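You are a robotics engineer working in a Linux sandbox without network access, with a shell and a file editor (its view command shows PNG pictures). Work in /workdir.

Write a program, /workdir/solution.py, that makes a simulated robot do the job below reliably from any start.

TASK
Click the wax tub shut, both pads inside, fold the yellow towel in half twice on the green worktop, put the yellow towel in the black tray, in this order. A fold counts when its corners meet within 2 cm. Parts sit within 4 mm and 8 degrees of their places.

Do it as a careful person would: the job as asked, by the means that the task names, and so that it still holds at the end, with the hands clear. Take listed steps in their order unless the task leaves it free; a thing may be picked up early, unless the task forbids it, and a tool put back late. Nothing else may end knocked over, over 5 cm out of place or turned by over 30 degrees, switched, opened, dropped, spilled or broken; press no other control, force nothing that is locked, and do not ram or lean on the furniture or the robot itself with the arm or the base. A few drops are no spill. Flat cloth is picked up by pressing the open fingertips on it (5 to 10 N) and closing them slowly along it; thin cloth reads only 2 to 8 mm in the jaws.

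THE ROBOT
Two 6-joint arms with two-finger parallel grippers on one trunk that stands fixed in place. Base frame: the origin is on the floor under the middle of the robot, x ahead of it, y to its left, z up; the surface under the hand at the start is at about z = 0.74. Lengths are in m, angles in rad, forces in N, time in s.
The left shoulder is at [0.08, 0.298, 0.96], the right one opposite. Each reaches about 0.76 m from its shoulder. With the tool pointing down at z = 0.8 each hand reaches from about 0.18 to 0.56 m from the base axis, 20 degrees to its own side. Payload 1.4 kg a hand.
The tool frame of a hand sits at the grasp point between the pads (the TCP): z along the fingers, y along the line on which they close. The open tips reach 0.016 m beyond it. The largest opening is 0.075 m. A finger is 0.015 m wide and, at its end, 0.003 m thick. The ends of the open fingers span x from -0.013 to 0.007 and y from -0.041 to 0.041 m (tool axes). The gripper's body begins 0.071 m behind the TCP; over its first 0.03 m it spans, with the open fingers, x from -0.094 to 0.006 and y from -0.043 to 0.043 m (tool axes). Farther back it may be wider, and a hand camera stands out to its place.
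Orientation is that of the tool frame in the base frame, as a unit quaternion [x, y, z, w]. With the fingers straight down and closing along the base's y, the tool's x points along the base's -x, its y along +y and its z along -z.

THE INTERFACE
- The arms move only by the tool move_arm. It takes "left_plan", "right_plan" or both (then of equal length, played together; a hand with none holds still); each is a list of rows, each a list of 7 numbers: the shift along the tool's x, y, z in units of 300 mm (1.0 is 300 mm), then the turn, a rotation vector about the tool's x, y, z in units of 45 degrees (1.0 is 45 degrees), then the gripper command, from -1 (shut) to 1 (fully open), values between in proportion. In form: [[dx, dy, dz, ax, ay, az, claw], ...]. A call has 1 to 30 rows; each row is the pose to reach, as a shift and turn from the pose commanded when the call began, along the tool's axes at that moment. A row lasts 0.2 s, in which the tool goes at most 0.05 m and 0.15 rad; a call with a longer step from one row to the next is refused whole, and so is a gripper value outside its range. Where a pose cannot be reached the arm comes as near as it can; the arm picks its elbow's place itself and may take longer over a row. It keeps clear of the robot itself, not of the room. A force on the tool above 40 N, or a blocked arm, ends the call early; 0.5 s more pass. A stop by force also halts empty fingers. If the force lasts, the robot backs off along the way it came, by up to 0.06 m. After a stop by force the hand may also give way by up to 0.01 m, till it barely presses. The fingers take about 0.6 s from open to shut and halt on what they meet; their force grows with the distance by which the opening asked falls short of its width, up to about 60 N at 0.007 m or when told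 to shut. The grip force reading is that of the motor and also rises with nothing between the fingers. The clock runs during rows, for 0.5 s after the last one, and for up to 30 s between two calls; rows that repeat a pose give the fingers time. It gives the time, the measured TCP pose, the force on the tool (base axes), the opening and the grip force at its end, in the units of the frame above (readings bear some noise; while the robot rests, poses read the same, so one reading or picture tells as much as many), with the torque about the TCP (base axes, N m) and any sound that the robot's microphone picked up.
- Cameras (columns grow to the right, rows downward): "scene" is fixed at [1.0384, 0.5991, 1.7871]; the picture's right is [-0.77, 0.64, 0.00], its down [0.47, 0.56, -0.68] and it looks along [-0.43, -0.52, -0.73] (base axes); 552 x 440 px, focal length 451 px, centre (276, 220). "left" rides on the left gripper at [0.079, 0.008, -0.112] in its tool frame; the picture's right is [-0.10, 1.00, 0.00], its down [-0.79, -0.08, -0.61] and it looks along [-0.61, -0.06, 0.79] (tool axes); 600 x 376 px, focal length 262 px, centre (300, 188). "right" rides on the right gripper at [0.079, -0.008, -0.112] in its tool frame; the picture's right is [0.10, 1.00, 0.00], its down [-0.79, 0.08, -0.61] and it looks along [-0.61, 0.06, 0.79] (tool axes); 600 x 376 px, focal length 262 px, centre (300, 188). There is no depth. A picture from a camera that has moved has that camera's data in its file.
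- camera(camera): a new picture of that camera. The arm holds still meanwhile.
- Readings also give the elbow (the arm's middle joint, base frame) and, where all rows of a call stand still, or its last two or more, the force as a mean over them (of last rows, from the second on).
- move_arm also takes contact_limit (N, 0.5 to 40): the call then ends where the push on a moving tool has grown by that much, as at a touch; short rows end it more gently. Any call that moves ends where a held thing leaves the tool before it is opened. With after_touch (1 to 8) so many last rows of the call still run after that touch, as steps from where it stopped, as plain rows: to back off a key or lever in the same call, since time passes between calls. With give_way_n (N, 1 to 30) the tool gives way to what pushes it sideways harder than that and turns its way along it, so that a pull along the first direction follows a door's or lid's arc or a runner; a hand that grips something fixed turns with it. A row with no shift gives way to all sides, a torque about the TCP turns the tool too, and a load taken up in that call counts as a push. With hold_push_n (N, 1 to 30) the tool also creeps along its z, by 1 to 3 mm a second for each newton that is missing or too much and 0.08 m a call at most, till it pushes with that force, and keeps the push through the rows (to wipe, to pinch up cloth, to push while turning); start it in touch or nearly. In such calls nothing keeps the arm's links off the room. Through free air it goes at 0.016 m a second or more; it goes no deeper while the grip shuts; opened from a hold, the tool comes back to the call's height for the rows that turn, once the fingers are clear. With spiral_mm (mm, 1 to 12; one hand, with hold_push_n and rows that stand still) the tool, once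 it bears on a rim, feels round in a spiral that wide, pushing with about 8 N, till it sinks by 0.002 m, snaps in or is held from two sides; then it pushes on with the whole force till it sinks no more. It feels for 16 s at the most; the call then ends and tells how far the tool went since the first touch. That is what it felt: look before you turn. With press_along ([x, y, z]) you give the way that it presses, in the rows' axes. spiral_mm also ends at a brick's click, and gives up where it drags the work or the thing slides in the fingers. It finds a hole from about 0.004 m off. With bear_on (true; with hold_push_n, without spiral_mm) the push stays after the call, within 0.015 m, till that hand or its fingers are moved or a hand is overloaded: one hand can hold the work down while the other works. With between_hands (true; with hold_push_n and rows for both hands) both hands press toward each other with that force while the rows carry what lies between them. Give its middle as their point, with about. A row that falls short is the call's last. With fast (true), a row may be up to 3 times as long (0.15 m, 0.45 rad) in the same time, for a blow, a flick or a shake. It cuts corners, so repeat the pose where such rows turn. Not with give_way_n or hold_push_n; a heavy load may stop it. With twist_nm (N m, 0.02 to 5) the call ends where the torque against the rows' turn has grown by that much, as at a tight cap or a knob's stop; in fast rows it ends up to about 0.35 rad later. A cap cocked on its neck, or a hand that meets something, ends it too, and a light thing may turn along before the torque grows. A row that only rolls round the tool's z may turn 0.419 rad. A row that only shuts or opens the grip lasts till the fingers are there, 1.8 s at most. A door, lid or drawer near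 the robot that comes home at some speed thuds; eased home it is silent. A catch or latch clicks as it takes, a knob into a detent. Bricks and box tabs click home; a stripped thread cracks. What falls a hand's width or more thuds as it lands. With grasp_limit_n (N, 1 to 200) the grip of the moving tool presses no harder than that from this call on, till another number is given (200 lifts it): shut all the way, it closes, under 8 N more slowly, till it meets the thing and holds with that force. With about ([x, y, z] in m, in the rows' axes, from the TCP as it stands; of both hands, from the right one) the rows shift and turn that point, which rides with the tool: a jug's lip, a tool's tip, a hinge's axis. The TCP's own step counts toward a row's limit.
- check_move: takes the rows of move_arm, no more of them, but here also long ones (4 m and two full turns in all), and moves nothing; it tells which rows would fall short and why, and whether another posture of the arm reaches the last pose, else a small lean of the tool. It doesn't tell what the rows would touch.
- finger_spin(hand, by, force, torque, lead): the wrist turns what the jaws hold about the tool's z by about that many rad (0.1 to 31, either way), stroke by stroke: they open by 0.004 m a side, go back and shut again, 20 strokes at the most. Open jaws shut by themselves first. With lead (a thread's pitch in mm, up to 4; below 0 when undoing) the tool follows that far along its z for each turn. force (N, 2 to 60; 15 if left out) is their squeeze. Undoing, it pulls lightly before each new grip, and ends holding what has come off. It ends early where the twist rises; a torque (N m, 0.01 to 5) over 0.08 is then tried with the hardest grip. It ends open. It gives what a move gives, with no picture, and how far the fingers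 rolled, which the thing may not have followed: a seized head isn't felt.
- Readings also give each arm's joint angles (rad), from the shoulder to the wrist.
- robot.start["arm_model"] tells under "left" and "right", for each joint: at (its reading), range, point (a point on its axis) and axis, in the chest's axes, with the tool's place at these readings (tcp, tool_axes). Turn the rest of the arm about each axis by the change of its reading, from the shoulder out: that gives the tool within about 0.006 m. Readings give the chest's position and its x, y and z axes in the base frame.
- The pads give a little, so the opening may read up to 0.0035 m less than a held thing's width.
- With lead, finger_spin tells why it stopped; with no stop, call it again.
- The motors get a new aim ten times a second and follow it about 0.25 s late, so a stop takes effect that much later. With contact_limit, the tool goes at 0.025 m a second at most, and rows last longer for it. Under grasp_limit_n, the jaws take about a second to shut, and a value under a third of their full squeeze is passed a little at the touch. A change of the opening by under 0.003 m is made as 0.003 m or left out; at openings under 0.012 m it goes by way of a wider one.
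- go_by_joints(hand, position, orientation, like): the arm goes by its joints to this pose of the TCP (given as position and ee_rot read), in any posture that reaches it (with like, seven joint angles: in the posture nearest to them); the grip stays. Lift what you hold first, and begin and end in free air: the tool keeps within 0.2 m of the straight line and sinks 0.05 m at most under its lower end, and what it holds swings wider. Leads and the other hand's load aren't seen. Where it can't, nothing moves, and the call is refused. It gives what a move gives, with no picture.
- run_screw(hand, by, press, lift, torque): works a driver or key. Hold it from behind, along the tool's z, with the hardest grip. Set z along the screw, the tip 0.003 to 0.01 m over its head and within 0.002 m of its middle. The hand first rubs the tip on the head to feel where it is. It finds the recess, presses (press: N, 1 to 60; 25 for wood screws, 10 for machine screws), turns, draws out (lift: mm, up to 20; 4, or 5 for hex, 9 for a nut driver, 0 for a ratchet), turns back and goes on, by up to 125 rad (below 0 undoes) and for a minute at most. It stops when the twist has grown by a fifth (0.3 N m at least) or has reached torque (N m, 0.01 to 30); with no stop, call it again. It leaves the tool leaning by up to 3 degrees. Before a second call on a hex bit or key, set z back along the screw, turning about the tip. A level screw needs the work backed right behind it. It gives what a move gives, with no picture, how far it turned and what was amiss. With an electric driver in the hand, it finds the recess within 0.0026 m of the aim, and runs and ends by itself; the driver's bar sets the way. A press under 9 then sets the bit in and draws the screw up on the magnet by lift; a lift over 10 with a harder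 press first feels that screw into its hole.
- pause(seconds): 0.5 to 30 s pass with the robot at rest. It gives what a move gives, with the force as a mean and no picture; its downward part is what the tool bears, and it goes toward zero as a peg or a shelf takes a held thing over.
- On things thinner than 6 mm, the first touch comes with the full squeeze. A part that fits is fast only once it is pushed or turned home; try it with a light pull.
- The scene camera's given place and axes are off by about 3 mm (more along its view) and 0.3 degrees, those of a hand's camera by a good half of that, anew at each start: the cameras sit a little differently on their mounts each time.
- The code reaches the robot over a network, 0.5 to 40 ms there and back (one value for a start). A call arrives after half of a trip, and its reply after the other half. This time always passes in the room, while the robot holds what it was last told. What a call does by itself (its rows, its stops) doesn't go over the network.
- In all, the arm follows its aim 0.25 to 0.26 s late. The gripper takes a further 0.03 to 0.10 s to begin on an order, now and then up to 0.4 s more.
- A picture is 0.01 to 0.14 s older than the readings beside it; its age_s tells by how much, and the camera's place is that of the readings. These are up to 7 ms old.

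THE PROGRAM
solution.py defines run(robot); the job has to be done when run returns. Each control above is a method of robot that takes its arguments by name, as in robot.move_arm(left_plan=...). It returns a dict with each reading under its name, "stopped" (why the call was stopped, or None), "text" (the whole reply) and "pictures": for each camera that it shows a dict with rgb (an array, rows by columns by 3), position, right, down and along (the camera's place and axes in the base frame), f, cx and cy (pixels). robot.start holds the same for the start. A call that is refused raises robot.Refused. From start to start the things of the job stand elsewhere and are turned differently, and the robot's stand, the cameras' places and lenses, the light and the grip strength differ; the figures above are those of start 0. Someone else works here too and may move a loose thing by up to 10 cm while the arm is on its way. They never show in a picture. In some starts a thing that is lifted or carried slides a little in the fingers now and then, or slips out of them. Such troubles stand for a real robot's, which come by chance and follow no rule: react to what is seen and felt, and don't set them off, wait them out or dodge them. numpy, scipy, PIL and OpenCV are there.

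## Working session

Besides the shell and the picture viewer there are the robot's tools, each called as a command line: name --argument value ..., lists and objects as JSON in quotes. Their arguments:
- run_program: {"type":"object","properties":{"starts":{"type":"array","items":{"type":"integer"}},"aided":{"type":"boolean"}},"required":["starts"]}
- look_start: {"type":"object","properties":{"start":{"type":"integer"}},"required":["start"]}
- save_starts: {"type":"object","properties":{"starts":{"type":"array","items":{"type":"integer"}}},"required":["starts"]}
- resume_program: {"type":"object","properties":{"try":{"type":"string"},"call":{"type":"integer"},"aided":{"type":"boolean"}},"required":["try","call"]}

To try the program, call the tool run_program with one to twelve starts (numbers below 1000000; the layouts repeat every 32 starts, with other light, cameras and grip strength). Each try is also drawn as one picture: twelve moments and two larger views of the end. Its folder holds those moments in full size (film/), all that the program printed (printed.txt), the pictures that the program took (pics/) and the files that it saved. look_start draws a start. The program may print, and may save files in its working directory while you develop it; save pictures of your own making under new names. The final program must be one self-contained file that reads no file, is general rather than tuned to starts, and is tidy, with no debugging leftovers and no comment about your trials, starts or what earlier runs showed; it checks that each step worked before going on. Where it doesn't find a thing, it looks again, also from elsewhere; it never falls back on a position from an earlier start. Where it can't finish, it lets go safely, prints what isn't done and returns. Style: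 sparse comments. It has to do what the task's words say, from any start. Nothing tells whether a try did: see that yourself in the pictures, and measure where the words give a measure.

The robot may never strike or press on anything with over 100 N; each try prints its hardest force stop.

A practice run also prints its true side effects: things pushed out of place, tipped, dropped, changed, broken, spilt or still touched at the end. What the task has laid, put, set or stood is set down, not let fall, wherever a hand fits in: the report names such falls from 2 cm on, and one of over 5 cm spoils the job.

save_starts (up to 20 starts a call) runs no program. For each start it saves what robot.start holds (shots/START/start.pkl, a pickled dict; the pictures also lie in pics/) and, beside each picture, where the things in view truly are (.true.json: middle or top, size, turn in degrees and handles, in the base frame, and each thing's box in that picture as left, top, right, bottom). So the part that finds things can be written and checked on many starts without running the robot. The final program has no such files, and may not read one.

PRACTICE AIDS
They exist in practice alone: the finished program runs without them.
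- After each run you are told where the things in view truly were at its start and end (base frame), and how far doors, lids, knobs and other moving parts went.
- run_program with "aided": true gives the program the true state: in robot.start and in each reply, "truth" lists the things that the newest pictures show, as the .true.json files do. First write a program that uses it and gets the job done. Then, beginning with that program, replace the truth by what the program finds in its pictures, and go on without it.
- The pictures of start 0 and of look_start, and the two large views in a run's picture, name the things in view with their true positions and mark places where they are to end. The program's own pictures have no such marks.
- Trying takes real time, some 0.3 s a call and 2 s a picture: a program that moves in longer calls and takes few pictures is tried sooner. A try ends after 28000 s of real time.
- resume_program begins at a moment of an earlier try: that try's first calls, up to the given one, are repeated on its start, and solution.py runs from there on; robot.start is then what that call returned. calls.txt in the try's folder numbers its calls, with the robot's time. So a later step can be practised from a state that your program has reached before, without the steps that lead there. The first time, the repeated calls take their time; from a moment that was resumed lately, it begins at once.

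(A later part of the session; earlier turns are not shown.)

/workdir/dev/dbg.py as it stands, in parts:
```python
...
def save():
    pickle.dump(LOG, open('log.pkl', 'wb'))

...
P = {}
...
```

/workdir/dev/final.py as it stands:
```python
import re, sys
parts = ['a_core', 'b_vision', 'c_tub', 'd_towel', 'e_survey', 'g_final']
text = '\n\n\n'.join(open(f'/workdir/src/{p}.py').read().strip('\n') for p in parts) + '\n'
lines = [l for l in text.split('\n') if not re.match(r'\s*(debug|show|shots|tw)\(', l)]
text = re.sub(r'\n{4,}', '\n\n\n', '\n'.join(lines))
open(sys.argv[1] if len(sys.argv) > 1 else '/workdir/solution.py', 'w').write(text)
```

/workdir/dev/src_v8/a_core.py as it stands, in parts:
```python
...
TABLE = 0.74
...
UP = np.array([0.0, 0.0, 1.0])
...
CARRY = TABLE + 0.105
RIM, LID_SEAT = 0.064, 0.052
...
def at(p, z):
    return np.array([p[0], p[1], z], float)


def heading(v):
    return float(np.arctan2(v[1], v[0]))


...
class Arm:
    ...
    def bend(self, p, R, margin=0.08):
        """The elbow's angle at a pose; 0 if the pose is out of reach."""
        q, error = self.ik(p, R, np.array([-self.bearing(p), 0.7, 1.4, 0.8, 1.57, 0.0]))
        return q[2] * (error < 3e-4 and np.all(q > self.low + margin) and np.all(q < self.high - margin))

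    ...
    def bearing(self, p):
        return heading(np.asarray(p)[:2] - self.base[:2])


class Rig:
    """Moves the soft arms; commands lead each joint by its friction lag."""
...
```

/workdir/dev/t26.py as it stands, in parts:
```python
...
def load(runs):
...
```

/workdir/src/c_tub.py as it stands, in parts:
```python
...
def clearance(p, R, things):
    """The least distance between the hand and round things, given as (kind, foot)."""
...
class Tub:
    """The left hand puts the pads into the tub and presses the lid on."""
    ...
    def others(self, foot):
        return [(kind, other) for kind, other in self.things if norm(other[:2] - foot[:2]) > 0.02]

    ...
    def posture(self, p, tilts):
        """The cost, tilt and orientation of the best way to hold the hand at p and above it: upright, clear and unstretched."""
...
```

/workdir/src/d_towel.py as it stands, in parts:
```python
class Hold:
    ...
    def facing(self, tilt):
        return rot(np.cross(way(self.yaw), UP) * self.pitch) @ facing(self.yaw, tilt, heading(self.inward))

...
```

run_program --starts '[547,548,549,551,552,556,560,561,564,565]' --aided true

```text
start 547: the program ran to its end; ended at 247 s after 217 calls; force stops 0; side effects: none; picture: runs/146_start547/film.png
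truly, at the start (base frame, m): wax tub middle [0.405, 0.176, 0.772], turned 116.0 degrees; wax pad middle [0.29, 0.117, 0.748], turned -167.0 degrees; wax pad middle [0.628, 0.195, 0.748], turned -116.0 degrees; tub lid middle [0.517, 0.326, 0.747], turned -112.0 degrees; yellow towel middle [0.489, -0.134, 0.744], its own corners [[0.281, -0.003, 0.744], [0.348, -0.34, 0.743], [0.699, -0.273, 0.745], [0.627, 0.075, 0.744]], 98% lying open; green worktop top [0.602, -0.15, 0.74], turned -90.0 degrees; black tray top [0.46, -0.5, 0.744], turned -90.0 degrees; red tray middle [0.36, 0.76, 0.753], turned -90.0 degrees
truly, at the end (base frame, m): wax tub middle [0.409, 0.178, 0.772], turned 121.0 degrees; tub lid middle [0.409, 0.178, 0.799], turned -136.0 degrees; yellow towel middle [0.489, -0.134, 0.744], its own corners [[0.281, -0.003, 0.744], [0.348, -0.34, 0.743], [0.699, -0.273, 0.745], [0.627, 0.075, 0.744]], 98% lying open; green worktop top [0.602, -0.15, 0.74], turned -90.0 degrees; black tray top [0.46, -0.5, 0.744], turned -90.0 degrees; black tray middle [0.46, -0.5, 0.76], turned -90.0 degrees

start 548: the program ran to its end; ended at 258 s after 231 calls; force stops 0; side effects: none; picture: runs/146_start548/film.png
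truly, at the start (base frame, m): wax tub middle [0.419, 0.174, 0.772], turned 169.0 degrees; wax pad middle [0.602, 0.212, 0.748], turned 180.0 degrees; wax pad middle [0.515, 0.113, 0.748], turned 36.0 degrees; tub lid middle [0.298, 0.3, 0.747], turned 16.0 degrees; yellow towel middle [0.476, -0.146, 0.744], its own corners [[0.281, 0.003, 0.744], [0.318, -0.339, 0.743], [0.673, -0.303, 0.745], [0.632, 0.05, 0.744]], 98% lying open; green worktop top [0.602, -0.15, 0.74], turned -90.0 degrees; black tray top [0.46, -0.5, 0.744], turned -90.0 degrees; red tray middle [0.36, 0.76, 0.753], turned -90.0 degrees
truly, at the end (base frame, m): wax tub middle [0.418, 0.175, 0.772], turned 169.0 degrees; tub lid middle [0.418, 0.175, 0.799], turned -45.0 degrees; yellow towel middle [0.476, -0.146, 0.744], its own corners [[0.281, 0.003, 0.744], [0.318, -0.339, 0.743], [0.673, -0.303, 0.745], [0.632, 0.05, 0.744]], 98% lying open; green worktop top [0.602, -0.15, 0.74], turned -90.0 degrees; black tray top [0.46, -0.5, 0.744], turned -90.0 degrees; black tray middle [0.46, -0.5, 0.76], turned -90.0 degrees

start 549: the program ran to its end; ended at 227 s after 219 calls; force stops 0; side effects: none; picture: runs/146_start549/film.png
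truly, at the start (base frame, m): wax tub middle [0.343, 0.304, 0.772], turned -173.0 degrees; wax pad middle [0.528, 0.32, 0.748], turned 60.0 degrees; wax pad middle [0.434, 0.446, 0.748], turned -103.0 degrees; tub lid middle [0.209, 0.316, 0.747], turned -86.0 degrees; yellow towel middle [0.45, 0.013, 0.744], its own corners [[0.25, 0.155, 0.744], [0.299, -0.185, 0.743], [0.652, -0.137, 0.745], [0.599, 0.214, 0.744]], 98% lying open; green worktop top [0.502, 0.0, 0.74], turned -90.0 degrees; black tray top [0.36, -0.35, 0.744], turned -90.0 degrees; black tray middle [0.36, -0.35, 0.76], turned -90.0 degrees
truly, at the end (base frame, m): wax tub middle [0.344, 0.305, 0.772], turned -171.0 degrees; tub lid middle [0.344, 0.305, 0.799], turned -130.0 degrees; yellow towel middle [0.45, 0.013, 0.744], its own corners [[0.25, 0.155, 0.744], [0.299, -0.185, 0.743], [0.652, -0.137, 0.745], [0.599, 0.214, 0.744]], 98% lying open; green worktop top [0.502, 0.0, 0.74], turned -90.0 degrees; black tray top [0.36, -0.35, 0.744], turned -90.0 degrees; black tray middle [0.36, -0.35, 0.76], turned -90.0 degrees

start 551: the program ran to its end; ended at 217 s after 219 calls; force stops 0; side effects: none; picture: runs/146_start551/film.png
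truly, at the start (base frame, m): wax tub middle [0.348, 0.074, 0.772], turned -9.0 degrees; wax pad middle [0.602, 0.16, 0.748], turned -11.0 degrees; wax pad middle [0.492, 0.323, 0.748], turned -154.0 degrees; tub lid middle [0.326, 0.177, 0.747], turned -41.0 degrees; yellow towel middle [0.472, -0.128, 0.744], its own corners [[0.272, 0.014, 0.744], [0.32, -0.326, 0.743], [0.674, -0.278, 0.745], [0.621, 0.073, 0.744]], 98% lying open; green worktop top [0.602, -0.15, 0.74], turned -90.0 degrees; black tray top [0.46, -0.5, 0.744], turned -90.0 degrees
truly, at the end (base frame, m): wax tub middle [0.349, 0.074, 0.772], turned -9.0 degrees; tub lid middle [0.349, 0.074, 0.799], turned -94.0 degrees; yellow towel middle [0.472, -0.128, 0.744], its own corners [[0.272, 0.014, 0.744], [0.32, -0.326, 0.743], [0.674, -0.278, 0.745], [0.621, 0.073, 0.744]], 98% lying open; green worktop top [0.602, -0.15, 0.74], turned -90.0 degrees; black tray top [0.46, -0.5, 0.744], turned -90.0 degrees; black tray middle [0.46, -0.5, 0.76], turned -90.0 degrees

start 552: the program ran to its end; ended at 231 s after 206 calls; force stops 0; side effects: none; picture: runs/146_start552/film.png
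truly, at the start (base frame, m): wax tub middle [0.557, 0.339, 0.772], turned 72.0 degrees; wax pad middle [0.404, 0.113, 0.748], turned 67.0 degrees; wax pad middle [0.491, 0.164, 0.748], turned -9.0 degrees; tub lid middle [0.35, 0.249, 0.747], turned 66.0 degrees; yellow towel middle [0.513, -0.146, 0.744], its own corners [[0.32, 0.005, 0.744], [0.352, -0.336, 0.743], [0.708, -0.306, 0.745], [0.672, 0.048, 0.744]], 97% lying open; green worktop top [0.602, -0.15, 0.74], turned -90.0 degrees; black tray top [0.46, -0.5, 0.744], turned -90.0 degrees
truly, at the end (base frame, m): wax tub middle [0.574, 0.33, 0.772], turned 61.0 degrees; tub lid middle [0.574, 0.33, 0.799], turned -180.0 degrees; yellow towel middle [0.513, -0.146, 0.744], its own corners [[0.32, 0.005, 0.744], [0.352, -0.336, 0.743], [0.708, -0.306, 0.745], [0.672, 0.048, 0.744]], 97% lying open; green worktop top [0.602, -0.15, 0.74], turned -90.0 degrees; black tray top [0.46, -0.5, 0.744], turned -90.0 degrees; black tray middle [0.46, -0.5, 0.76], turned -90.0 degrees

start 556: the program ran to its end; ended at 239 s after 263 calls; force stops 0; side effects: none; picture: runs/146_start556/film.png
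truly, at the start (base frame, m): wax tub middle [0.291, 0.423, 0.772], turned 179.0 degrees; wax pad middle [0.339, 0.567, 0.748], turned 116.0 degrees; wax pad middle [0.33, 0.327, 0.748], turned -132.0 degrees; tub lid middle [0.546, 0.355, 0.747], turned 164.0 degrees; yellow towel middle [0.479, 0.054, 0.744], its own corners [[0.289, 0.209, 0.744], [0.315, -0.134, 0.743], [0.671, -0.109, 0.745], [0.641, 0.245, 0.744]], 98% lying open; green worktop top [0.552, 0.05, 0.74], turned -90.0 degrees; black tray top [0.41, -0.3, 0.744], turned -90.0 degrees; black tray middle [0.41, -0.3, 0.76], turned -90.0 degrees
truly, at the end (base frame, m): wax tub middle [0.3, 0.405, 0.772], turned -176.0 degrees; tub lid middle [0.3, 0.405, 0.799], turned -180.0 degrees; yellow towel middle [0.479, 0.054, 0.744], its own corners [[0.289, 0.209, 0.744], [0.315, -0.134, 0.743], [0.671, -0.109, 0.745], [0.641, 0.245, 0.744]], 98% lying open; green worktop top [0.552, 0.05, 0.74], turned -90.0 degrees; black tray top [0.41, -0.3, 0.744], turned -90.0 degrees; black tray middle [0.41, -0.3, 0.76], turned -90.0 degrees

start 560: the program ran to its end; ended at 227 s after 226 calls; force stops 0; side effects: none; picture: runs/146_start560/film.png
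truly, at the start (base frame, m): wax tub middle [0.318, 0.327, 0.772], turned 90.0 degrees; wax pad middle [0.619, 0.377, 0.748], turned 49.0 degrees; wax pad middle [0.52, 0.328, 0.748], turned 89.0 degrees; tub lid middle [0.348, 0.503, 0.747], turned -145.0 degrees; yellow towel middle [0.446, 0.048, 0.744], its own corners [[0.258, 0.206, 0.744], [0.278, -0.137, 0.743], [0.635, -0.119, 0.745], [0.611, 0.236, 0.744]], 97% lying open; green worktop top [0.552, 0.0, 0.74], turned -90.0 degrees; black tray top [0.41, -0.35, 0.744], turned -90.0 degrees
truly, at the end (base frame, m): wax tub middle [0.316, 0.327, 0.772], turned 90.0 degrees; tub lid middle [0.316, 0.327, 0.799], turned -175.0 degrees; yellow towel middle [0.446, 0.048, 0.744], its own corners [[0.258, 0.206, 0.744], [0.278, -0.137, 0.743], [0.635, -0.119, 0.745], [0.611, 0.236, 0.744]], 97% lying open; green worktop top [0.552, 0.0, 0.74], turned -90.0 degrees; black tray top [0.41, -0.35, 0.744], turned -90.0 degrees; black tray middle [0.41, -0.35, 0.76], turned -90.0 degrees

start 561: the program ran to its end; ended at 239 s after 219 calls; force stops 0; side effects: none; picture: runs/146_start561/film.png
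truly, at the start (base frame, m): wax tub middle [0.53, 0.262, 0.772], turned 104.0 degrees; wax pad middle [0.428, 0.327, 0.748], turned 67.0 degrees; wax pad middle [0.315, 0.404, 0.748], turned 23.0 degrees; tub lid middle [0.322, 0.304, 0.747], turned -85.0 degrees; yellow towel middle [0.539, 0.043, 0.744], its own corners [[0.351, 0.201, 0.744], [0.371, -0.142, 0.743], [0.728, -0.124, 0.745], [0.704, 0.231, 0.744]], 98% lying open; green worktop top [0.602, 0.0, 0.74], turned -90.0 degrees; black tray top [0.46, -0.35, 0.744], turned -90.0 degrees; black tray middle [0.46, -0.35, 0.76], turned -90.0 degrees
truly, at the end (base frame, m): wax tub middle [0.535, 0.26, 0.772], turned 103.0 degrees; tub lid middle [0.535, 0.26, 0.799], turned 10.0 degrees; yellow towel middle [0.539, 0.043, 0.744], its own corners [[0.351, 0.201, 0.744], [0.371, -0.142, 0.743], [0.728, -0.124, 0.745], [0.704, 0.231, 0.744]], 98% lying open; green worktop top [0.602, 0.0, 0.74], turned -90.0 degrees; black tray top [0.46, -0.35, 0.744], turned -90.0 degrees; black tray middle [0.46, -0.35, 0.76], turned -90.0 degrees

start 564: the program ran to its end; ended at 238 s after 225 calls; force stops 0; side effects: none; picture: runs/146_start564/film.png
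truly, at the start (base frame, m): wax tub middle [0.352, 0.288, 0.772], turned -43.0 degrees; wax pad middle [0.306, 0.179, 0.748], turned -144.0 degrees; wax pad middle [0.528, 0.341, 0.748], turned 2.0 degrees; tub lid middle [0.339, 0.379, 0.747], turned -93.0 degrees; yellow towel middle [0.458, -0.028, 0.744], its own corners [[0.264, 0.123, 0.744], [0.298, -0.219, 0.743], [0.653, -0.187, 0.745], [0.616, 0.167, 0.744]], 97% lying open; green worktop top [0.552, -0.05, 0.74], turned -90.0 degrees; black tray top [0.41, -0.4, 0.744], turned -90.0 degrees; black tray middle [0.41, -0.4, 0.76], turned -90.0 degrees
truly, at the end (base frame, m): wax tub middle [0.353, 0.289, 0.772], turned -42.0 degrees; tub lid middle [0.353, 0.289, 0.799], turned -109.0 degrees; yellow towel middle [0.458, -0.028, 0.744], its own corners [[0.264, 0.123, 0.744], [0.298, -0.219, 0.743], [0.653, -0.187, 0.745], [0.616, 0.167, 0.744]], 97% lying open; green worktop top [0.552, -0.05, 0.74], turned -90.0 degrees; black tray top [0.41, -0.4, 0.744], turned -90.0 degrees; black tray middle [0.41, -0.4, 0.76], turned -90.0 degrees

start 565: the program ran to its end; ended at 225 s after 237 calls; force stops 0; side effects: none; picture: runs/146_start565/film.png
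truly, at the start (base frame, m): wax tub middle [0.29, 0.226, 0.772], turned -106.0 degrees; wax pad middle [0.328, 0.371, 0.748], turned -167.0 degrees; wax pad middle [0.631, 0.326, 0.748], turned -173.0 degrees; tub lid middle [0.398, 0.267, 0.747], turned -28.0 degrees; yellow towel middle [0.456, -0.043, 0.744], its own corners [[0.256, 0.098, 0.744], [0.305, -0.241, 0.743], [0.659, -0.193, 0.745], [0.605, 0.159, 0.744]], 98% lying open; green worktop top [0.552, -0.05, 0.74], turned -90.0 degrees; black tray top [0.41, -0.4, 0.744], turned -90.0 degrees; black tray middle [0.41, -0.4, 0.76], turned -90.0 degrees
truly, at the end (base frame, m): wax tub middle [0.291, 0.226, 0.772], turned -106.0 degrees; tub lid middle [0.291, 0.226, 0.799], turned -40.0 degrees; yellow towel middle [0.456, -0.043, 0.744], its own corners [[0.256, 0.098, 0.744], [0.305, -0.241, 0.743], [0.659, -0.193, 0.745], [0.605, 0.159, 0.744]], 98% lying open; green worktop top [0.552, -0.05, 0.74], turned -90.0 degrees; black tray top [0.41, -0.4, 0.744], turned -90.0 degrees; black tray middle [0.41, -0.4, 0.76], turned -90.0 degrees
```

```bash
cd /workdir && for s in 552 556; do echo == $s; grep -E "STATE|AGAIN|SETUP| pick | inspect | shut |floor|align " runs/146_start$s/debug.txt | cut -c1-190; done; grep -E "AGAIN|SETUP" runs/146_*/debug.txt | cut -c1-120
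```

```text
== 552
  22.2 pick lid [349.3 251.5 737.3] [349.8 251.5 738. ] 0.99 TRUE [350. 249. 740.] tilt 0 tilt 0.0
  24.6 pick lid [349.8 251.5 738. ] [349.9 251.5 738.1] 0.99 TRUE [350. 249. 740.] tilt 0 tilt 0.0
  26.5 floor 0.5 | l tip [347.4 252.4 738.6] F [-0.3 -1.   7.5] w 74.8 g 0
  48.0 pick pad [490.2 168.5 737.1] [490.1 166.  737.9] 0.99 TRUE [491. 164. 740.] tilt 0 tilt 0.0
  50.6 pick pad [490.1 166.  737.9] [489.9 166.2 737.8] 0.96 TRUE [491. 164. 740.] tilt 0 tilt 0.0
  52.4 floor 0.1 | l tip [488.1 167.2 737.9] F [ 2.3 -0.7  6.5] w 74.8 g 0
  74.5 pick pad [403.4 114.9 738.1] [404.  113.7 738.7] 1.0 TRUE [404. 113. 740.] tilt 0 tilt 0.0
  76.9 pick pad [404.  113.7 738.7] [403.8 113.7 738.9] 0.98 TRUE [404. 113. 740.] tilt 0 tilt 0.0
  78.7 floor -0.0 | l tip [402.2 114.7 738.9] F [2.8 0.1 6.1] w 74.8 g 0
 101.7 STATE arranged [('lid', 515, 416, 747, 0), ('pad', 494, 363, 748, 0), ('pad', 495, 292, 748, 0), ('tub', 566, 335, 772, 0)]
 109.2 shut [-1.3 -5.7 51.9] 0.05 TRUE [515. 416. 740.] tilt 0
 109.2 inspect [562.4 338.8 738.8] 0.74 TRUE [566. 335. 740.] tilt 0 0.0 1.0 [[0.74, 0.756, 0], [0.74, 0.756, 0]]
 116.9 pick pad [491.  366.6 738. ] [491.7 366.3 737.7] 0.74 TRUE [494. 363. 740.] tilt 0 tilt 0.2617993877991494
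 119.4 pick pad [491.7 366.3 737.7] [491.8 366.8 737.8] 0.7 TRUE [494. 363. 740.] tilt 0 tilt 0.2617993877991494
 121.2 floor -0.4 | l tip [489.5 365.9 738.7] F [-1.   0.7  6.5] w 74.8 g 0
 136.6 align [573.  332.5 739.6] [572.8 332.5 739.6] 0.49 TRUE [574. 330. 740.] tilt 0 tilt 0.2617993877991494
 151.3 shut [12.  -0.5 48.8] 0.3 TRUE [515. 416. 740.] tilt 0
 151.3 inspect [574.2 332.9 736.6] 0.84 TRUE [574. 330. 740.] tilt 0 45.0 0.96 [[0.74, 0.756, 0], [0.769, 0.785, 0]]
 157.1 pick pad [495.2 295.6 736.6] [496.1 294.6 736.3] 0.87 TRUE [495. 292. 740.] tilt 0 tilt 0.3490658503988659
 159.5 pick pad [496.1 294.6 736.3] [496.3 294.7 736.6] 0.85 TRUE [495. 292. 740.] tilt 0 tilt 0.3490658503988659
 161.4 floor 0.5 | l tip [490.8 294.8 738.8] F [-3.4 -0.5  7.3] w 74.8 g 0
 172.9 align [573.1 332.3 738.7] [573.  332.1 738.7] 0.5 TRUE [574. 330. 740.] tilt 0 tilt 0.3490658503988659
 185.8 shut [11.8 -0.3 49.2] 0.31 TRUE [515. 416. 740.] tilt 0
 185.8 inspect [573.2 332.5 738. ] 0.74 TRUE [574. 330. 740.] tilt 0 61.0 0.96 [[0.785, 0.801, 0], [0.769, 0.785, 0]]
 191.9 pick lid [514.7 418.7 735.8] [514.8 419.2 736.6] 1.01 TRUE [515. 416. 740.] tilt 0 tilt 0.3490658503988659
 194.3 pick lid [514.8 419.2 736.6] [515.1 419.7 737.1] 1.02 TRUE [515. 416. 740.] tilt 0 tilt 0.3490658503988659
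 196.1 floor -0.3 | l tip [511.  419.2 738.5] F [-1.3  0.5  6.1] w 74.8 g 0
 206.7 align [573.1 333.3 739. ] [572.9 333.2 739. ] 0.5 TRUE [574. 330. 740.] tilt 0 tilt 0.3490658503988659
 230.4 shut [ 5.4 -0.  48.4] 1.01 TRUE [574. 330. 792.] tilt 0
 230.4 STATE end [('lid', 574, 330, 799, 0), ('pad', 573, 330, 777, 0), ('pad', 573, 330, 793, 0), ('tub', 574, 330, 772, 0)]
== 556
  22.4 pick lid [548.2 355.6 736.9] [547.8 355.3 737.6] 1.0 TRUE [546. 355. 740.] tilt 0 tilt 0.17453292519943295
  24.8 pick lid [547.8 355.3 737.6] [547.5 355.6 737.7] 1.01 TRUE [546. 355. 740.] tilt 0 tilt 0.17453292519943295
  26.6 floor 4.2 | l tip [541.7 355.4 742.8] F [-0.2  0.4  6.6] w 74.8 g 0
  46.7 pick pad [328.1 329.4 739.5] [328.4 329.8 738.8] 1.0 TRUE [330. 327. 740.] tilt 0 tilt 0.0
  49.3 pick pad [328.4 329.8 738.8] [328.8 329.1 739.1] 1.0 TRUE [330. 327. 740.] tilt 0 tilt 0.0
  51.1 floor 3.9 | l tip [322.7 329.4 743. ] F [-1.   1.2 11.1] w 75.0 g 0
  71.2 pick pad [339.3 569.1 739.5] [339.3 569.1 739.5] 0.0 TRUE [310. 481. 734.] tilt 30 tilt 0.0
  71.2 SETUP the pad has moved
  77.4 STATE arranged [('lid', 281, 510, 747, 0), ('pad', 310, 481, 757, 30), ('pad', 387, 481, 748, 0), ('tub', 291, 423, 772, 0)]
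  80.6 shut [13.2  5.1 35.4] 0.3 TRUE [281. 510. 740.] tilt 0
  80.6 inspect [291.7 425.8 738.9] 0.96 TRUE [291. 423. 740.] tilt 0 0.0 1.0 [[0.74, 0.756, 0], [0.734, 0.78, 30]]
  88.2 pick pad [309.4 484.3 749.5] [309.9 484.2 749.9] 0.58 TRUE [310. 481. 734.] tilt 30 tilt 0.2617993877991494
  90.8 pick pad [309.9 484.2 749.9] [310.  484.2 749.5] 0.59 TRUE [310. 481. 734.] tilt 30 tilt 0.2617993877991494
  92.9 floor -5.1 | l tip [306.9 483.4 745.7] F [-0.2 -0.3  2.3] w 75.0 g 0
  99.2 AGAIN the pad has slipped
 113.1 shut [-6.6 -5.7 47.4] 0.22 TRUE [281. 510. 740.] tilt 0
 113.1 inspect [299.9 406.5 738.7] 0.83 TRUE [300. 404. 740.] tilt 0 0.0 1.0 [[0.74, 0.756, 0], [0.74, 0.756, 0]]
 118.6 pick pad [369.  326.7 739. ] [369.4 326.2 739. ] 1.0 TRUE [371. 324. 740.] tilt 0 tilt 0.0
 121.2 pick pad [369.4 326.2 739. ] [369.4 326.1 738.8] 1.0 TRUE [371. 324. 740.] tilt 0 tilt 0.0
 123.0 floor 4.0 | l tip [364.3 326.  742.8] F [-0.6 -1.1  9.3] w 74.8 g 0
 133.0 align [299.6 406.1 740.1] [300.  406.4 740.1] 0.8 TRUE [300. 404. 740.] tilt 0 tilt 0.0
 148.6 shut [-1.4  6.2 54.7] 0.09 TRUE [281. 510. 740.] tilt 0
 148.6 inspect [300.6 406.5 738.1] 0.95 TRUE [300. 404. 740.] tilt 0 47.0 0.95 [[0.74, 0.756, 0], [0.769, 0.785, 0]]
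 154.1 pick pad [386.8 482.3 739.7] [387.2 482.9 738.9] 1.0 TRUE [387. 481. 740.] tilt 0 tilt 0.0
 156.7 pick pad [387.2 482.9 738.9] [387.5 482.9 738.6] 0.97 TRUE [387. 481. 740.] tilt 0 tilt 0.0
 158.5 floor 3.9 | l tip [383.  481.7 742.5] F [-0.7 -0.6  7.4] w 75.0 g 0
 169.3 align [299.5 405.6 739. ] [300. 406. 739.] 0.77 TRUE [300. 404. 740.] tilt 0 tilt 0.0
 186.5 align [299.3 405.7 739.4] [299.7 406.  739.4] 0.8 TRUE [300. 404. 740.] tilt 0 tilt 0.0
 200.3 shut [-1.4  8.1 52.5] 0.05 TRUE [281. 510. 740.] tilt 0
 200.3 inspect [300.2 406.8 737.7] 0.96 TRUE [300. 404. 740.] tilt 0 65.0 0.97 [[0.785, 0.801, 0], [0.769, 0.785, 0]]
 205.9 pick lid [281.8 512.1 738.5] [281.2 512.7 738.9] 0.96 TRUE [281. 510. 740.] tilt 0 tilt 0.0
 208.5 pick lid [281.2 512.7 738.9] [281.2 513.2 738.7] 0.96 TRUE [281. 510. 740.] tilt 0 tilt 0.0
 210.3 floor 4.5 | l tip [277.7 509.5 743.2] F [-0.3 -2.1  9. ] w 74.8 g 0
 219.0 align [299.5 406.8 738.3] [300.  406.9 738.2] 0.78 TRUE [300. 404. 740.] tilt 0 tilt 0.0
 238.5 shut [ 2.8  1.  52.5] 0.97 TRUE [300. 405. 792.] tilt 0
 238.5 STATE end [('lid', 300, 405, 799, 0), ('pad', 298, 405, 793, 0), ('pad', 299, 404, 777, 0), ('tub', 300, 405, 772, 0)]
runs/146_start547/debug.txt: 115.1 AGAIN the pad has moved
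runs/146_start548/debug.txt: 207.9 AGAIN the lid has slipped
runs/146_start556/debug.txt:  71.2 SETUP the pad has moved
runs/146_start556/debug.txt:  99.2 AGAIN the pad has slipped
runs/146_start564/debug.txt: 109.2 AGAIN the pad has moved
```

```bash
cd /workdir && cat > dev/t39.py <<'EOF'
exec(open('/workdir/dev/lib.py').read())
def debug(*a): pass
exec(open('/workdir/src/c_tub.py').read())
class R0: 
    def __init__(s,st): s.start=st
rig=Rig(R0(pickle.load(open('/workdir/shots/8/start.pkl','rb')))); rig.allows=lambda arm,poses: all(arm.bend(p,R) for p,R in poses)
t=Tub(rig); P=lambda x,y: np.array([x/1000,y/1000,TABLE]); arm=rig.left
t.things=[('lid',P(515,416)),('pad',P(494,363)),('pad',P(495,292)),('tub',P(566,335))]
f=P(494,363)
for tilt in (0,5,10,15,20,25,30):
    print(tilt,[(turn,round(1000*clearance(f,facing(arm.bearing(f)+np.radians(turn),np.radians(tilt)),t.others(f))),round(arm.bend(at(f,CARRY),facing(arm.bearing(f)+np.radians(turn),np.radians(tilt))),1)) for turn in (-100,-80,-60,-40,-20,0,20,40,60,80,100)])
    b=t.posture(f,[np.radians(tilt)]); m=t.posture(P(566,335)+UP*RIM,[np.radians(tilt)])
    print('   best',b and (round(b[0],4),round(np.degrees(heading(-b[2][:,0])-arm.bearing(f)))),'mouth',m and round(m[0],4))
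EOF
python3 dev/t39.py | sed 's/np.float64//g'; ls runs/146_start552/pics | grep left.png | tr '\n' ' '; grep -n camera runs/146_start552/calls.txt | awk '$2>112 && $2<132' | tr '\n' ';'
```

```text
0 [(-100, -15, (1.4)), (-80, -7, (1.3)), (-60, -14, (1.1)), (-40, -14, (1.0)), (-20, -14, (1.0)), (0, -14, (0.9)), (20, -8, (1.0)), (40, -15, (1.0)), (60, -7, (1.1)), (80, 1, (1.3)), (100, -8, (1.4))]
   best ((0.0025), 80) mouth -0.0025
5 [(-100, -12, (1.3)), (-80, -7, (1.3)), (-60, -9, (1.2)), (-40, -14, (1.2)), (-20, -14, (1.1)), (0, -12, (1.1)), (20, -8, (1.1)), (40, -12, (1.2)), (60, -10, (1.2)), (80, 2, (1.3)), (100, -6, (1.3))]
   best ((0.0032), 80) mouth 0.0012
10 [(-100, -11, (1.3)), (-80, -5, (1.3)), (-60, -8, (1.3)), (-40, -14, (1.3)), (-20, -14, (1.3)), (0, -12, (1.3)), (20, -5, (1.3)), (40, -11, (1.3)), (60, -11, (1.3)), (80, 3, (1.3)), (100, -5, (1.3))]
   best ((0.0038), 80) mouth 0.0071
15 [(-100, -9, (1.3)), (-80, -2, (1.3)), (-60, -9, (1.4)), (-40, -14, (1.4)), (-20, -14, (1.5)), (0, -11, (1.5)), (20, -3, (1.5)), (40, -8, (1.4)), (60, -13, (1.4)), (80, 4, (1.3)), (100, -3, (1.3))]
   best ((0.0049), 80) mouth -0.0056
20 [(-100, -4, (1.2)), (-80, 1, (1.4)), (-60, -9, (1.5)), (-40, -14, (1.5)), (-20, -14, (1.6)), (0, -11, (1.6)), (20, -2, (1.6)), (40, -3, (1.5)), (60, -14, (1.5)), (80, -1, (1.4)), (100, -2, (1.2))]
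   best ((0.0093), -80) mouth -0.0078
25 [(-100, 1, (1.2)), (-80, -1, (1.4)), (-60, -10, (1.5)), (-40, -14, (1.6)), (-20, -14, (1.7)), (0, -11, (1.7)), (20, 0, (1.7)), (40, 2, (1.6)), (60, -13, (1.5)), (80, -6, (1.4)), (100, 0, (1.2))]
   best ((0.0086), 40) mouth -0.006
30 [(-100, 5, (1.2)), (-80, -2, (1.4)), (-60, -10, (1.6)), (-40, -14, (1.7)), (-20, -14, (1.8)), (0, -10, (1.9)), (20, 1, (1.8)), (40, 6, (1.7)), (60, -12, (1.6)), (80, -10, (1.4)), (100, 1, (1.2))]
   best ((0.0059), 40) mouth -0.0043
000_left.png 002_left.png 006_left.png 011_left.png 016_left.png 022_left.png 025_left.png 029_left.png 036_left.png 045_left.png 048_left.png 052_left.png 059_left.png 068_left.png 071_left.png 075_left.png 085_left.png 094_left.png 097_left.png 100_left.png 104_left.png 108_left.png 111_left.png 114_left.png 126_left.png 130_left.png 133_left.png 142_left.png 147_left.png 151_left.png 154_left.png 157_left.png 166_left.png 170_left.png 173_left.png 179_left.png 185_left.png 188_left.png 192_left.png 195_left.png 204_left.png 207_left.png 210_left.png 223_left.png 233_left.png 234_left.png 91:91 114.1 s camera;94:94 116.9 s camera;97:97 119.4 s camera;107:107 131.4 s camera;
```

```bash
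cd /workdir && python3 dev/final.py && grep -nE "debug|P\.get|truth|show\(|shots\(|open\(|tw\(" solution.py; python3 -m py_compile solution.py; awk 'length>140' solution.py; diff dev/final_v9.py solution.py | grep -c '^>' ; cp solution.py dev/final_v10.py
```

```text
7
```

run_program --starts '[1084,1085,1086,1087,1088,1089,1090,1091,1092,1093,1094,1095]'

```text
start 1084: the program ran to its end; ended at 245 s after 220 calls; force stops 0; side effects: none; picture: runs/147_start1084/film.png
truly, at the start (base frame, m): wax tub middle [0.417, 0.42, 0.772], turned 35.0 degrees; wax pad middle [0.484, 0.191, 0.748], turned 110.0 degrees; wax pad middle [0.418, 0.279, 0.748], turned -163.0 degrees; tub lid middle [0.345, 0.186, 0.747], turned -46.0 degrees; yellow towel middle [0.435, -0.071, 0.744], its own corners [[0.223, 0.053, 0.744], [0.301, -0.281, 0.743], [0.649, -0.204, 0.745], [0.566, 0.142, 0.744]], 98% lying open; green worktop top [0.552, -0.1, 0.74], turned -90.0 degrees; black tray top [0.41, -0.45, 0.744], turned -90.0 degrees
truly, at the end (base frame, m): wax tub middle [0.416, 0.42, 0.772], turned 35.0 degrees; tub lid middle [0.416, 0.42, 0.799], turned -5.0 degrees; yellow towel middle [0.412, -0.442, 0.756], its own corners [[0.488, -0.351, 0.752], [0.492, -0.344, 0.755], [0.495, -0.358, 0.763], [0.489, -0.351, 0.747]], 26% lying open; green worktop top [0.552, -0.1, 0.74], turned -90.0 degrees; black tray top [0.41, -0.45, 0.744], turned -90.0 degrees; black tray middle [0.41, -0.45, 0.76], turned -90.0 degrees

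start 1085: the program ran to its end; ended at 270 s after 252 calls; force stops 0; side effects: none; picture: runs/147_start1085/film.png
truly, at the start (base frame, m): wax tub middle [0.272, 0.275, 0.772], turned 92.0 degrees; wax pad middle [0.361, 0.343, 0.748], turned -69.0 degrees; wax pad middle [0.405, 0.44, 0.748], turned 161.0 degrees; tub lid middle [0.302, 0.457, 0.747], turned -2.0 degrees; yellow towel middle [0.467, 0.083, 0.744], its own corners [[0.27, 0.23, 0.744], [0.311, -0.111, 0.743], [0.666, -0.072, 0.745], [0.621, 0.281, 0.744]], 98% lying open; green worktop top [0.502, 0.05, 0.74], turned -90.0 degrees; black tray top [0.36, -0.3, 0.744], turned -90.0 degrees; black tray middle [0.36, -0.3, 0.76], turned -90.0 degrees
truly, at the end (base frame, m): wax tub middle [0.269, 0.276, 0.772], turned 92.0 degrees; tub lid middle [0.269, 0.276, 0.799], turned -41.0 degrees; yellow towel middle [0.36, -0.296, 0.756], its own corners [[0.434, -0.201, 0.752], [0.434, -0.199, 0.757], [0.438, -0.209, 0.766], [0.438, -0.203, 0.747]], 26% lying open; green worktop top [0.502, 0.05, 0.74], turned -90.0 degrees; black tray top [0.36, -0.3, 0.744], turned -90.0 degrees; black tray middle [0.36, -0.3, 0.76], turned -90.0 degrees

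start 1086: the program ran to its end; ended at 258 s after 215 calls; force stops 0; side effects: none; picture: runs/147_start1086/film.png
truly, at the start (base frame, m): wax tub middle [0.39, 0.443, 0.772], turned 144.0 degrees; wax pad middle [0.443, 0.243, 0.748], turned -154.0 degrees; wax pad middle [0.509, 0.465, 0.748], turned -168.0 degrees; tub lid middle [0.354, 0.268, 0.747], turned 89.0 degrees; yellow towel middle [0.463, 0.004, 0.744], its own corners [[0.264, 0.147, 0.744], [0.31, -0.193, 0.743], [0.664, -0.148, 0.745], [0.614, 0.204, 0.744]], 98% lying open; green worktop top [0.552, 0.0, 0.74], turned -90.0 degrees; black tray top [0.41, -0.35, 0.744], turned -90.0 degrees; black tray middle [0.41, -0.35, 0.76], turned -90.0 degrees
truly, at the end (base frame, m): wax tub middle [0.389, 0.442, 0.772], turned 145.0 degrees; tub lid middle [0.389, 0.442, 0.799], turned 120.0 degrees; yellow towel middle [0.413, -0.344, 0.756], its own corners [[0.487, -0.247, 0.752], [0.485, -0.243, 0.757], [0.489, -0.256, 0.764], [0.49, -0.25, 0.747]], 26% lying open; green worktop top [0.552, 0.0, 0.74], turned -90.0 degrees; black tray top [0.41, -0.35, 0.744], turned -90.0 degrees; black tray middle [0.41, -0.35, 0.76], turned -90.0 degrees

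start 1087: the program ran to its end; ended at 310 s after 258 calls; force stops 0; side effects: none; picture: runs/147_start1087/film.png
truly, at the start (base frame, m): wax tub middle [0.368, 0.225, 0.772], turned -10.0 degrees; wax pad middle [0.62, 0.329, 0.748], turned -20.0 degrees; wax pad middle [0.517, 0.229, 0.748], turned 91.0 degrees; tub lid middle [0.566, 0.424, 0.747], turned 30.0 degrees; yellow towel middle [0.558, -0.002, 0.744], its own corners [[0.361, 0.144, 0.744], [0.402, -0.197, 0.743], [0.757, -0.157, 0.745], [0.711, 0.196, 0.744]], 98% lying open; green worktop top [0.652, -0.05, 0.74], turned -90.0 degrees; black tray top [0.51, -0.4, 0.744], turned -90.0 degrees
truly, at the end (base frame, m): wax tub middle [0.368, 0.226, 0.772], turned -10.0 degrees; tub lid middle [0.368, 0.226, 0.799], turned 3.0 degrees; yellow towel middle [0.516, -0.406, 0.756], its own corners [[0.591, -0.311, 0.752], [0.585, -0.302, 0.755], [0.591, -0.316, 0.763], [0.59, -0.314, 0.747]], 26% lying open; green worktop top [0.652, -0.05, 0.74], turned -90.0 degrees; black tray top [0.51, -0.4, 0.744], turned -90.0 degrees; black tray middle [0.51, -0.4, 0.76], turned -90.0 degrees

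start 1088: the program ran to its end; ended at 277 s after 229 calls; force stops 0; side effects: none; picture: runs/147_start1088/film.png
truly, at the start (base frame, m): wax tub middle [0.521, 0.421, 0.772], turned -122.0 degrees; wax pad middle [0.546, 0.19, 0.748], turned -23.0 degrees; wax pad middle [0.328, 0.356, 0.748], turned 1.0 degrees; tub lid middle [0.442, 0.222, 0.747], turned 128.0 degrees; yellow towel middle [0.498, -0.047, 0.744], its own corners [[0.304, 0.104, 0.744], [0.338, -0.238, 0.743], [0.693, -0.206, 0.745], [0.656, 0.147, 0.744]], 97% lying open; green worktop top [0.602, -0.05, 0.74], turned -90.0 degrees; black tray top [0.46, -0.4, 0.744], turned -90.0 degrees
truly, at the end (base frame, m): wax tub middle [0.52, 0.42, 0.772], turned -122.0 degrees; tub lid middle [0.52, 0.42, 0.799], turned 147.0 degrees; yellow towel middle [0.46, -0.396, 0.756], its own corners [[0.539, -0.304, 0.752], [0.536, -0.298, 0.757], [0.537, -0.307, 0.764], [0.541, -0.305, 0.747]], 25% lying open; green worktop top [0.602, -0.05, 0.74], turned -90.0 degrees; black tray top [0.46, -0.4, 0.744], turned -90.0 degrees; black tray middle [0.46, -0.4, 0.76], turned -90.0 degrees

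start 1089: the program ran to its end; ended at 273 s after 231 calls; force stops 0; side effects: none; picture: runs/147_start1089/film.png
truly, at the start (base frame, m): wax tub middle [0.473, 0.49, 0.772], turned -164.0 degrees; wax pad middle [0.36, 0.364, 0.748], turned -97.0 degrees; wax pad middle [0.516, 0.244, 0.748], turned 112.0 degrees; tub lid middle [0.497, 0.383, 0.747], turned -170.0 degrees; yellow towel middle [0.548, 0.026, 0.744], its own corners [[0.344, 0.162, 0.744], [0.402, -0.176, 0.743], [0.754, -0.119, 0.745], [0.692, 0.231, 0.744]], 98% lying open; green worktop top [0.652, 0.0, 0.74], turned -90.0 degrees; black tray top [0.51, -0.35, 0.744], turned -90.0 degrees
truly, at the end (base frame, m): wax tub middle [0.474, 0.489, 0.772], turned -164.0 degrees; tub lid middle [0.474, 0.489, 0.799], turned -135.0 degrees; yellow towel middle [0.513, -0.349, 0.756], its own corners [[0.59, -0.256, 0.752], [0.592, -0.254, 0.757], [0.596, -0.265, 0.765], [0.594, -0.258, 0.747]], 26% lying open; green worktop top [0.652, 0.0, 0.74], turned -90.0 degrees; black tray top [0.51, -0.35, 0.744], turned -90.0 degrees; black tray middle [0.51, -0.35, 0.76], turned -90.0 degrees

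start 1090: the program ran to its end; ended at 282 s after 250 calls; force stops 0; side effects: none; picture: runs/147_start1090/film.png
truly, at the start (base frame, m): wax tub middle [0.426, 0.425, 0.772], turned 135.0 degrees; wax pad middle [0.539, 0.415, 0.748], turned 43.0 degrees; wax pad middle [0.638, 0.208, 0.748], turned -52.0 degrees; tub lid middle [0.418, 0.275, 0.747], turned 55.0 degrees; yellow towel middle [0.516, -0.048, 0.744], its own corners [[0.322, 0.102, 0.744], [0.357, -0.24, 0.743], [0.712, -0.206, 0.745], [0.673, 0.147, 0.744]], 98% lying open; green worktop top [0.602, -0.05, 0.74], turned -90.0 degrees; black tray top [0.46, -0.4, 0.744], turned -90.0 degrees
truly, at the end (base frame, m): wax tub middle [0.426, 0.426, 0.772], turned 134.0 degrees; tub lid middle [0.426, 0.426, 0.799], turned 78.0 degrees; yellow towel middle [0.454, -0.396, 0.756], its own corners [[0.534, -0.305, 0.752], [0.53, -0.298, 0.755], [0.533, -0.312, 0.765], [0.535, -0.305, 0.747]], 26% lying open; green worktop top [0.602, -0.05, 0.74], turned -90.0 degrees; black tray top [0.46, -0.4, 0.744], turned -90.0 degrees; black tray middle [0.46, -0.4, 0.76], turned -90.0 degrees

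start 1091: the program ran to its end; ended at 282 s after 257 calls; force stops 0; side effects: none; picture: runs/147_start1091/film.png
truly, at the start (base frame, m): wax tub middle [0.405, 0.176, 0.772], turned 116.0 degrees; wax pad middle [0.29, 0.117, 0.748], turned -167.0 degrees; wax pad middle [0.628, 0.195, 0.748], turned -116.0 degrees; tub lid middle [0.517, 0.326, 0.747], turned -112.0 degrees; yellow towel middle [0.489, -0.134, 0.744], its own corners [[0.281, -0.003, 0.744], [0.348, -0.34, 0.743], [0.699, -0.273, 0.745], [0.627, 0.075, 0.744]], 98% lying open; green worktop top [0.602, -0.15, 0.74], turned -90.0 degrees; black tray top [0.46, -0.5, 0.744], turned -90.0 degrees
truly, at the end (base frame, m): wax tub middle [0.404, 0.176, 0.772], turned 116.0 degrees; tub lid middle [0.404, 0.176, 0.799], turned -75.0 degrees; yellow towel middle [0.469, -0.5, 0.756], its own corners [[0.544, -0.403, 0.753], [0.533, -0.395, 0.754], [0.536, -0.41, 0.765], [0.545, -0.404, 0.747]], 26% lying open; green worktop top [0.602, -0.15, 0.74], turned -90.0 degrees; black tray top [0.46, -0.5, 0.744], turned -90.0 degrees; black tray middle [0.46, -0.5, 0.76], turned -90.0 degrees

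start 1092: the program ran to its end; ended at 293 s after 259 calls; force stops 0; side effects: none; picture: runs/147_start1092/film.png
truly, at the start (base frame, m): wax tub middle [0.419, 0.174, 0.772], turned 169.0 degrees; wax pad middle [0.602, 0.212, 0.748], turned 180.0 degrees; wax pad middle [0.515, 0.113, 0.748], turned 36.0 degrees; tub lid middle [0.298, 0.3, 0.747], turned 16.0 degrees; yellow towel middle [0.476, -0.146, 0.744], its own corners [[0.281, 0.003, 0.744], [0.318, -0.339, 0.743], [0.673, -0.303, 0.745], [0.632, 0.05, 0.744]], 98% lying open; green worktop top [0.602, -0.15, 0.74], turned -90.0 degrees; black tray top [0.46, -0.5, 0.744], turned -90.0 degrees; red tray middle [0.36, 0.76, 0.753], turned -90.0 degrees
truly, at the end (base frame, m): wax tub middle [0.419, 0.175, 0.772], turned 169.0 degrees; tub lid middle [0.418, 0.175, 0.799], turned -3.0 degrees; yellow towel middle [0.462, -0.493, 0.756], its own corners [[0.536, -0.399, 0.752], [0.536, -0.393, 0.757], [0.539, -0.406, 0.765], [0.54, -0.401, 0.747]], 26% lying open; green worktop top [0.602, -0.15, 0.74], turned -90.0 degrees; black tray top [0.46, -0.5, 0.744], turned -90.0 degrees; black tray middle [0.46, -0.5, 0.76], turned -90.0 degrees

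start 1093: the program ran to its end; ended at 323 s after 293 calls; force stops 0; side effects: none; picture: runs/147_start1093/film.png
truly, at the start (base frame, m): wax tub middle [0.343, 0.304, 0.772], turned -173.0 degrees; wax pad middle [0.528, 0.32, 0.748], turned 60.0 degrees; wax pad middle [0.434, 0.446, 0.748], turned -103.0 degrees; tub lid middle [0.209, 0.316, 0.747], turned -86.0 degrees; yellow towel middle [0.45, 0.013, 0.744], its own corners [[0.25, 0.155, 0.744], [0.299, -0.185, 0.743], [0.652, -0.137, 0.745], [0.599, 0.214, 0.744]], 98% lying open; green worktop top [0.502, 0.0, 0.74], turned -90.0 degrees; black tray top [0.36, -0.35, 0.744], turned -90.0 degrees; black tray middle [0.36, -0.35, 0.76], turned -90.0 degrees
truly, at the end (base frame, m): wax tub middle [0.342, 0.305, 0.772], turned -173.0 degrees; tub lid middle [0.342, 0.305, 0.799], turned -71.0 degrees; yellow towel middle [0.364, -0.348, 0.756], its own corners [[0.445, -0.254, 0.752], [0.438, -0.251, 0.757], [0.445, -0.265, 0.764], [0.444, -0.257, 0.747]], 26% lying open; green worktop top [0.502, 0.0, 0.74], turned -90.0 degrees; black tray top [0.36, -0.35, 0.744], turned -90.0 degrees; black tray middle [0.36, -0.35, 0.76], turned -90.0 degrees

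start 1094: the program ran to its end; ended at 332 s after 267 calls; force stops 0; side effects: none; picture: runs/147_start1094/film.png
truly, at the start (base frame, m): wax tub middle [0.393, 0.368, 0.772], turned -162.0 degrees; wax pad middle [0.691, 0.274, 0.748], turned 167.0 degrees; wax pad middle [0.41, 0.271, 0.748], turned 81.0 degrees; tub lid middle [0.443, 0.183, 0.747], turned 58.0 degrees; yellow towel middle [0.58, -0.044, 0.744], its own corners [[0.381, 0.1, 0.744], [0.426, -0.241, 0.743], [0.781, -0.197, 0.745], [0.731, 0.156, 0.744]], 98% lying open; green worktop top [0.652, -0.05, 0.74], turned -90.0 degrees; black tray top [0.51, -0.4, 0.744], turned -90.0 degrees
truly, at the end (base frame, m): wax tub middle [0.392, 0.368, 0.772], turned -162.0 degrees; tub lid middle [0.392, 0.368, 0.799], turned 87.0 degrees; yellow towel middle [0.512, -0.402, 0.756], its own corners [[0.588, -0.308, 0.752], [0.59, -0.303, 0.757], [0.594, -0.318, 0.765], [0.59, -0.31, 0.747]], 26% lying open; green worktop top [0.652, -0.05, 0.74], turned -90.0 degrees; black tray top [0.51, -0.4, 0.744], turned -90.0 degrees; black tray middle [0.51, -0.4, 0.76], turned -90.0 degrees

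start 1095: the program ran to its end; ended at 256 s after 230 calls; force stops 0; side effects: none; picture: runs/147_start1095/film.png
truly, at the start (base frame, m): wax tub middle [0.348, 0.074, 0.772], turned -9.0 degrees; wax pad middle [0.602, 0.16, 0.748], turned -11.0 degrees; wax pad middle [0.492, 0.323, 0.748], turned -154.0 degrees; tub lid middle [0.326, 0.177, 0.747], turned -41.0 degrees; yellow towel middle [0.472, -0.128, 0.744], its own corners [[0.272, 0.014, 0.744], [0.32, -0.326, 0.743], [0.674, -0.278, 0.745], [0.621, 0.073, 0.744]], 98% lying open; green worktop top [0.602, -0.15, 0.74], turned -90.0 degrees; black tray top [0.46, -0.5, 0.744], turned -90.0 degrees
truly, at the end (base frame, m): wax tub middle [0.348, 0.075, 0.772], turned -9.0 degrees; tub lid middle [0.348, 0.075, 0.799], turned -95.0 degrees; yellow towel middle [0.472, -0.128, 0.744], its own corners [[0.272, 0.014, 0.744], [0.32, -0.326, 0.743], [0.674, -0.278, 0.745], [0.621, 0.073, 0.744]], 98% lying open; green worktop top [0.602, -0.15, 0.74], turned -90.0 degrees; black tray top [0.46, -0.5, 0.744], turned -90.0 degrees; black tray middle [0.46, -0.5, 0.76], turned -90.0 degrees; red tray middle [0.36, 0.76, 0.753], turned -90.0 degrees
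Not done: the first fold, the second fold, laying the towel in the tray (the towel isn't where it was seen).
```

```bash
cd /workdir && ls runs/147_start1095/pics/*.png | xargs -n1 basename | tail -48 | tr '\n' ' '; python3 - <<'EOF'
from PIL import Image, ImageDraw
import glob
fs=sorted(glob.glob('runs/147_start1095/pics/*.png'))
sc=[f for f in fs if 'scene' in f][-1]
L=[f for f in fs if 'left' in f][-3:]; R=[f for f in fs if 'right' in f][-2:]
S=Image.new('RGB',(1800,752))
for i,f in enumerate(L+R+[sc]):
    im=Image.open(f).convert('RGB')
    if 'scene' in f: im=im.crop((100,180,500,430)).resize((600,376),Image.BICUBIC)
    ImageDraw.Draw(im).text((5,5),f[-13:],fill=(255,0,0)); S.paste(im,(i%3*600,i//3*376))
S.resize((1500,627)).save('dev/v.png')
EOF
```

```text
114_left.png 117_left.png 121_left.png 130_left.png 134_left.png 137_left.png 145_left.png 151_left.png 161_left.png 165_left.png 168_left.png 175_left.png 178_left.png 182_left.png 191_left.png 199_left.png 202_scene.png 203_scene.png 204_scene.png 207_left.png 209_scene.png 210_scene.png 211_scene.png 214_left.png 216_scene.png 217_scene.png 218_scene.png 221_left.png 223_scene.png 224_scene.png 225_scene.png 228_left.png 230_scene.png 231_scene.png 232_scene.png 235_left.png 237_scene.png 238_scene.png 239_scene.png 242_left.png 244_scene.png 245_scene.png 246_scene.png 249_left.png 251_scene.png 252_scene.png 253_scene.png 256_left.png 
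```

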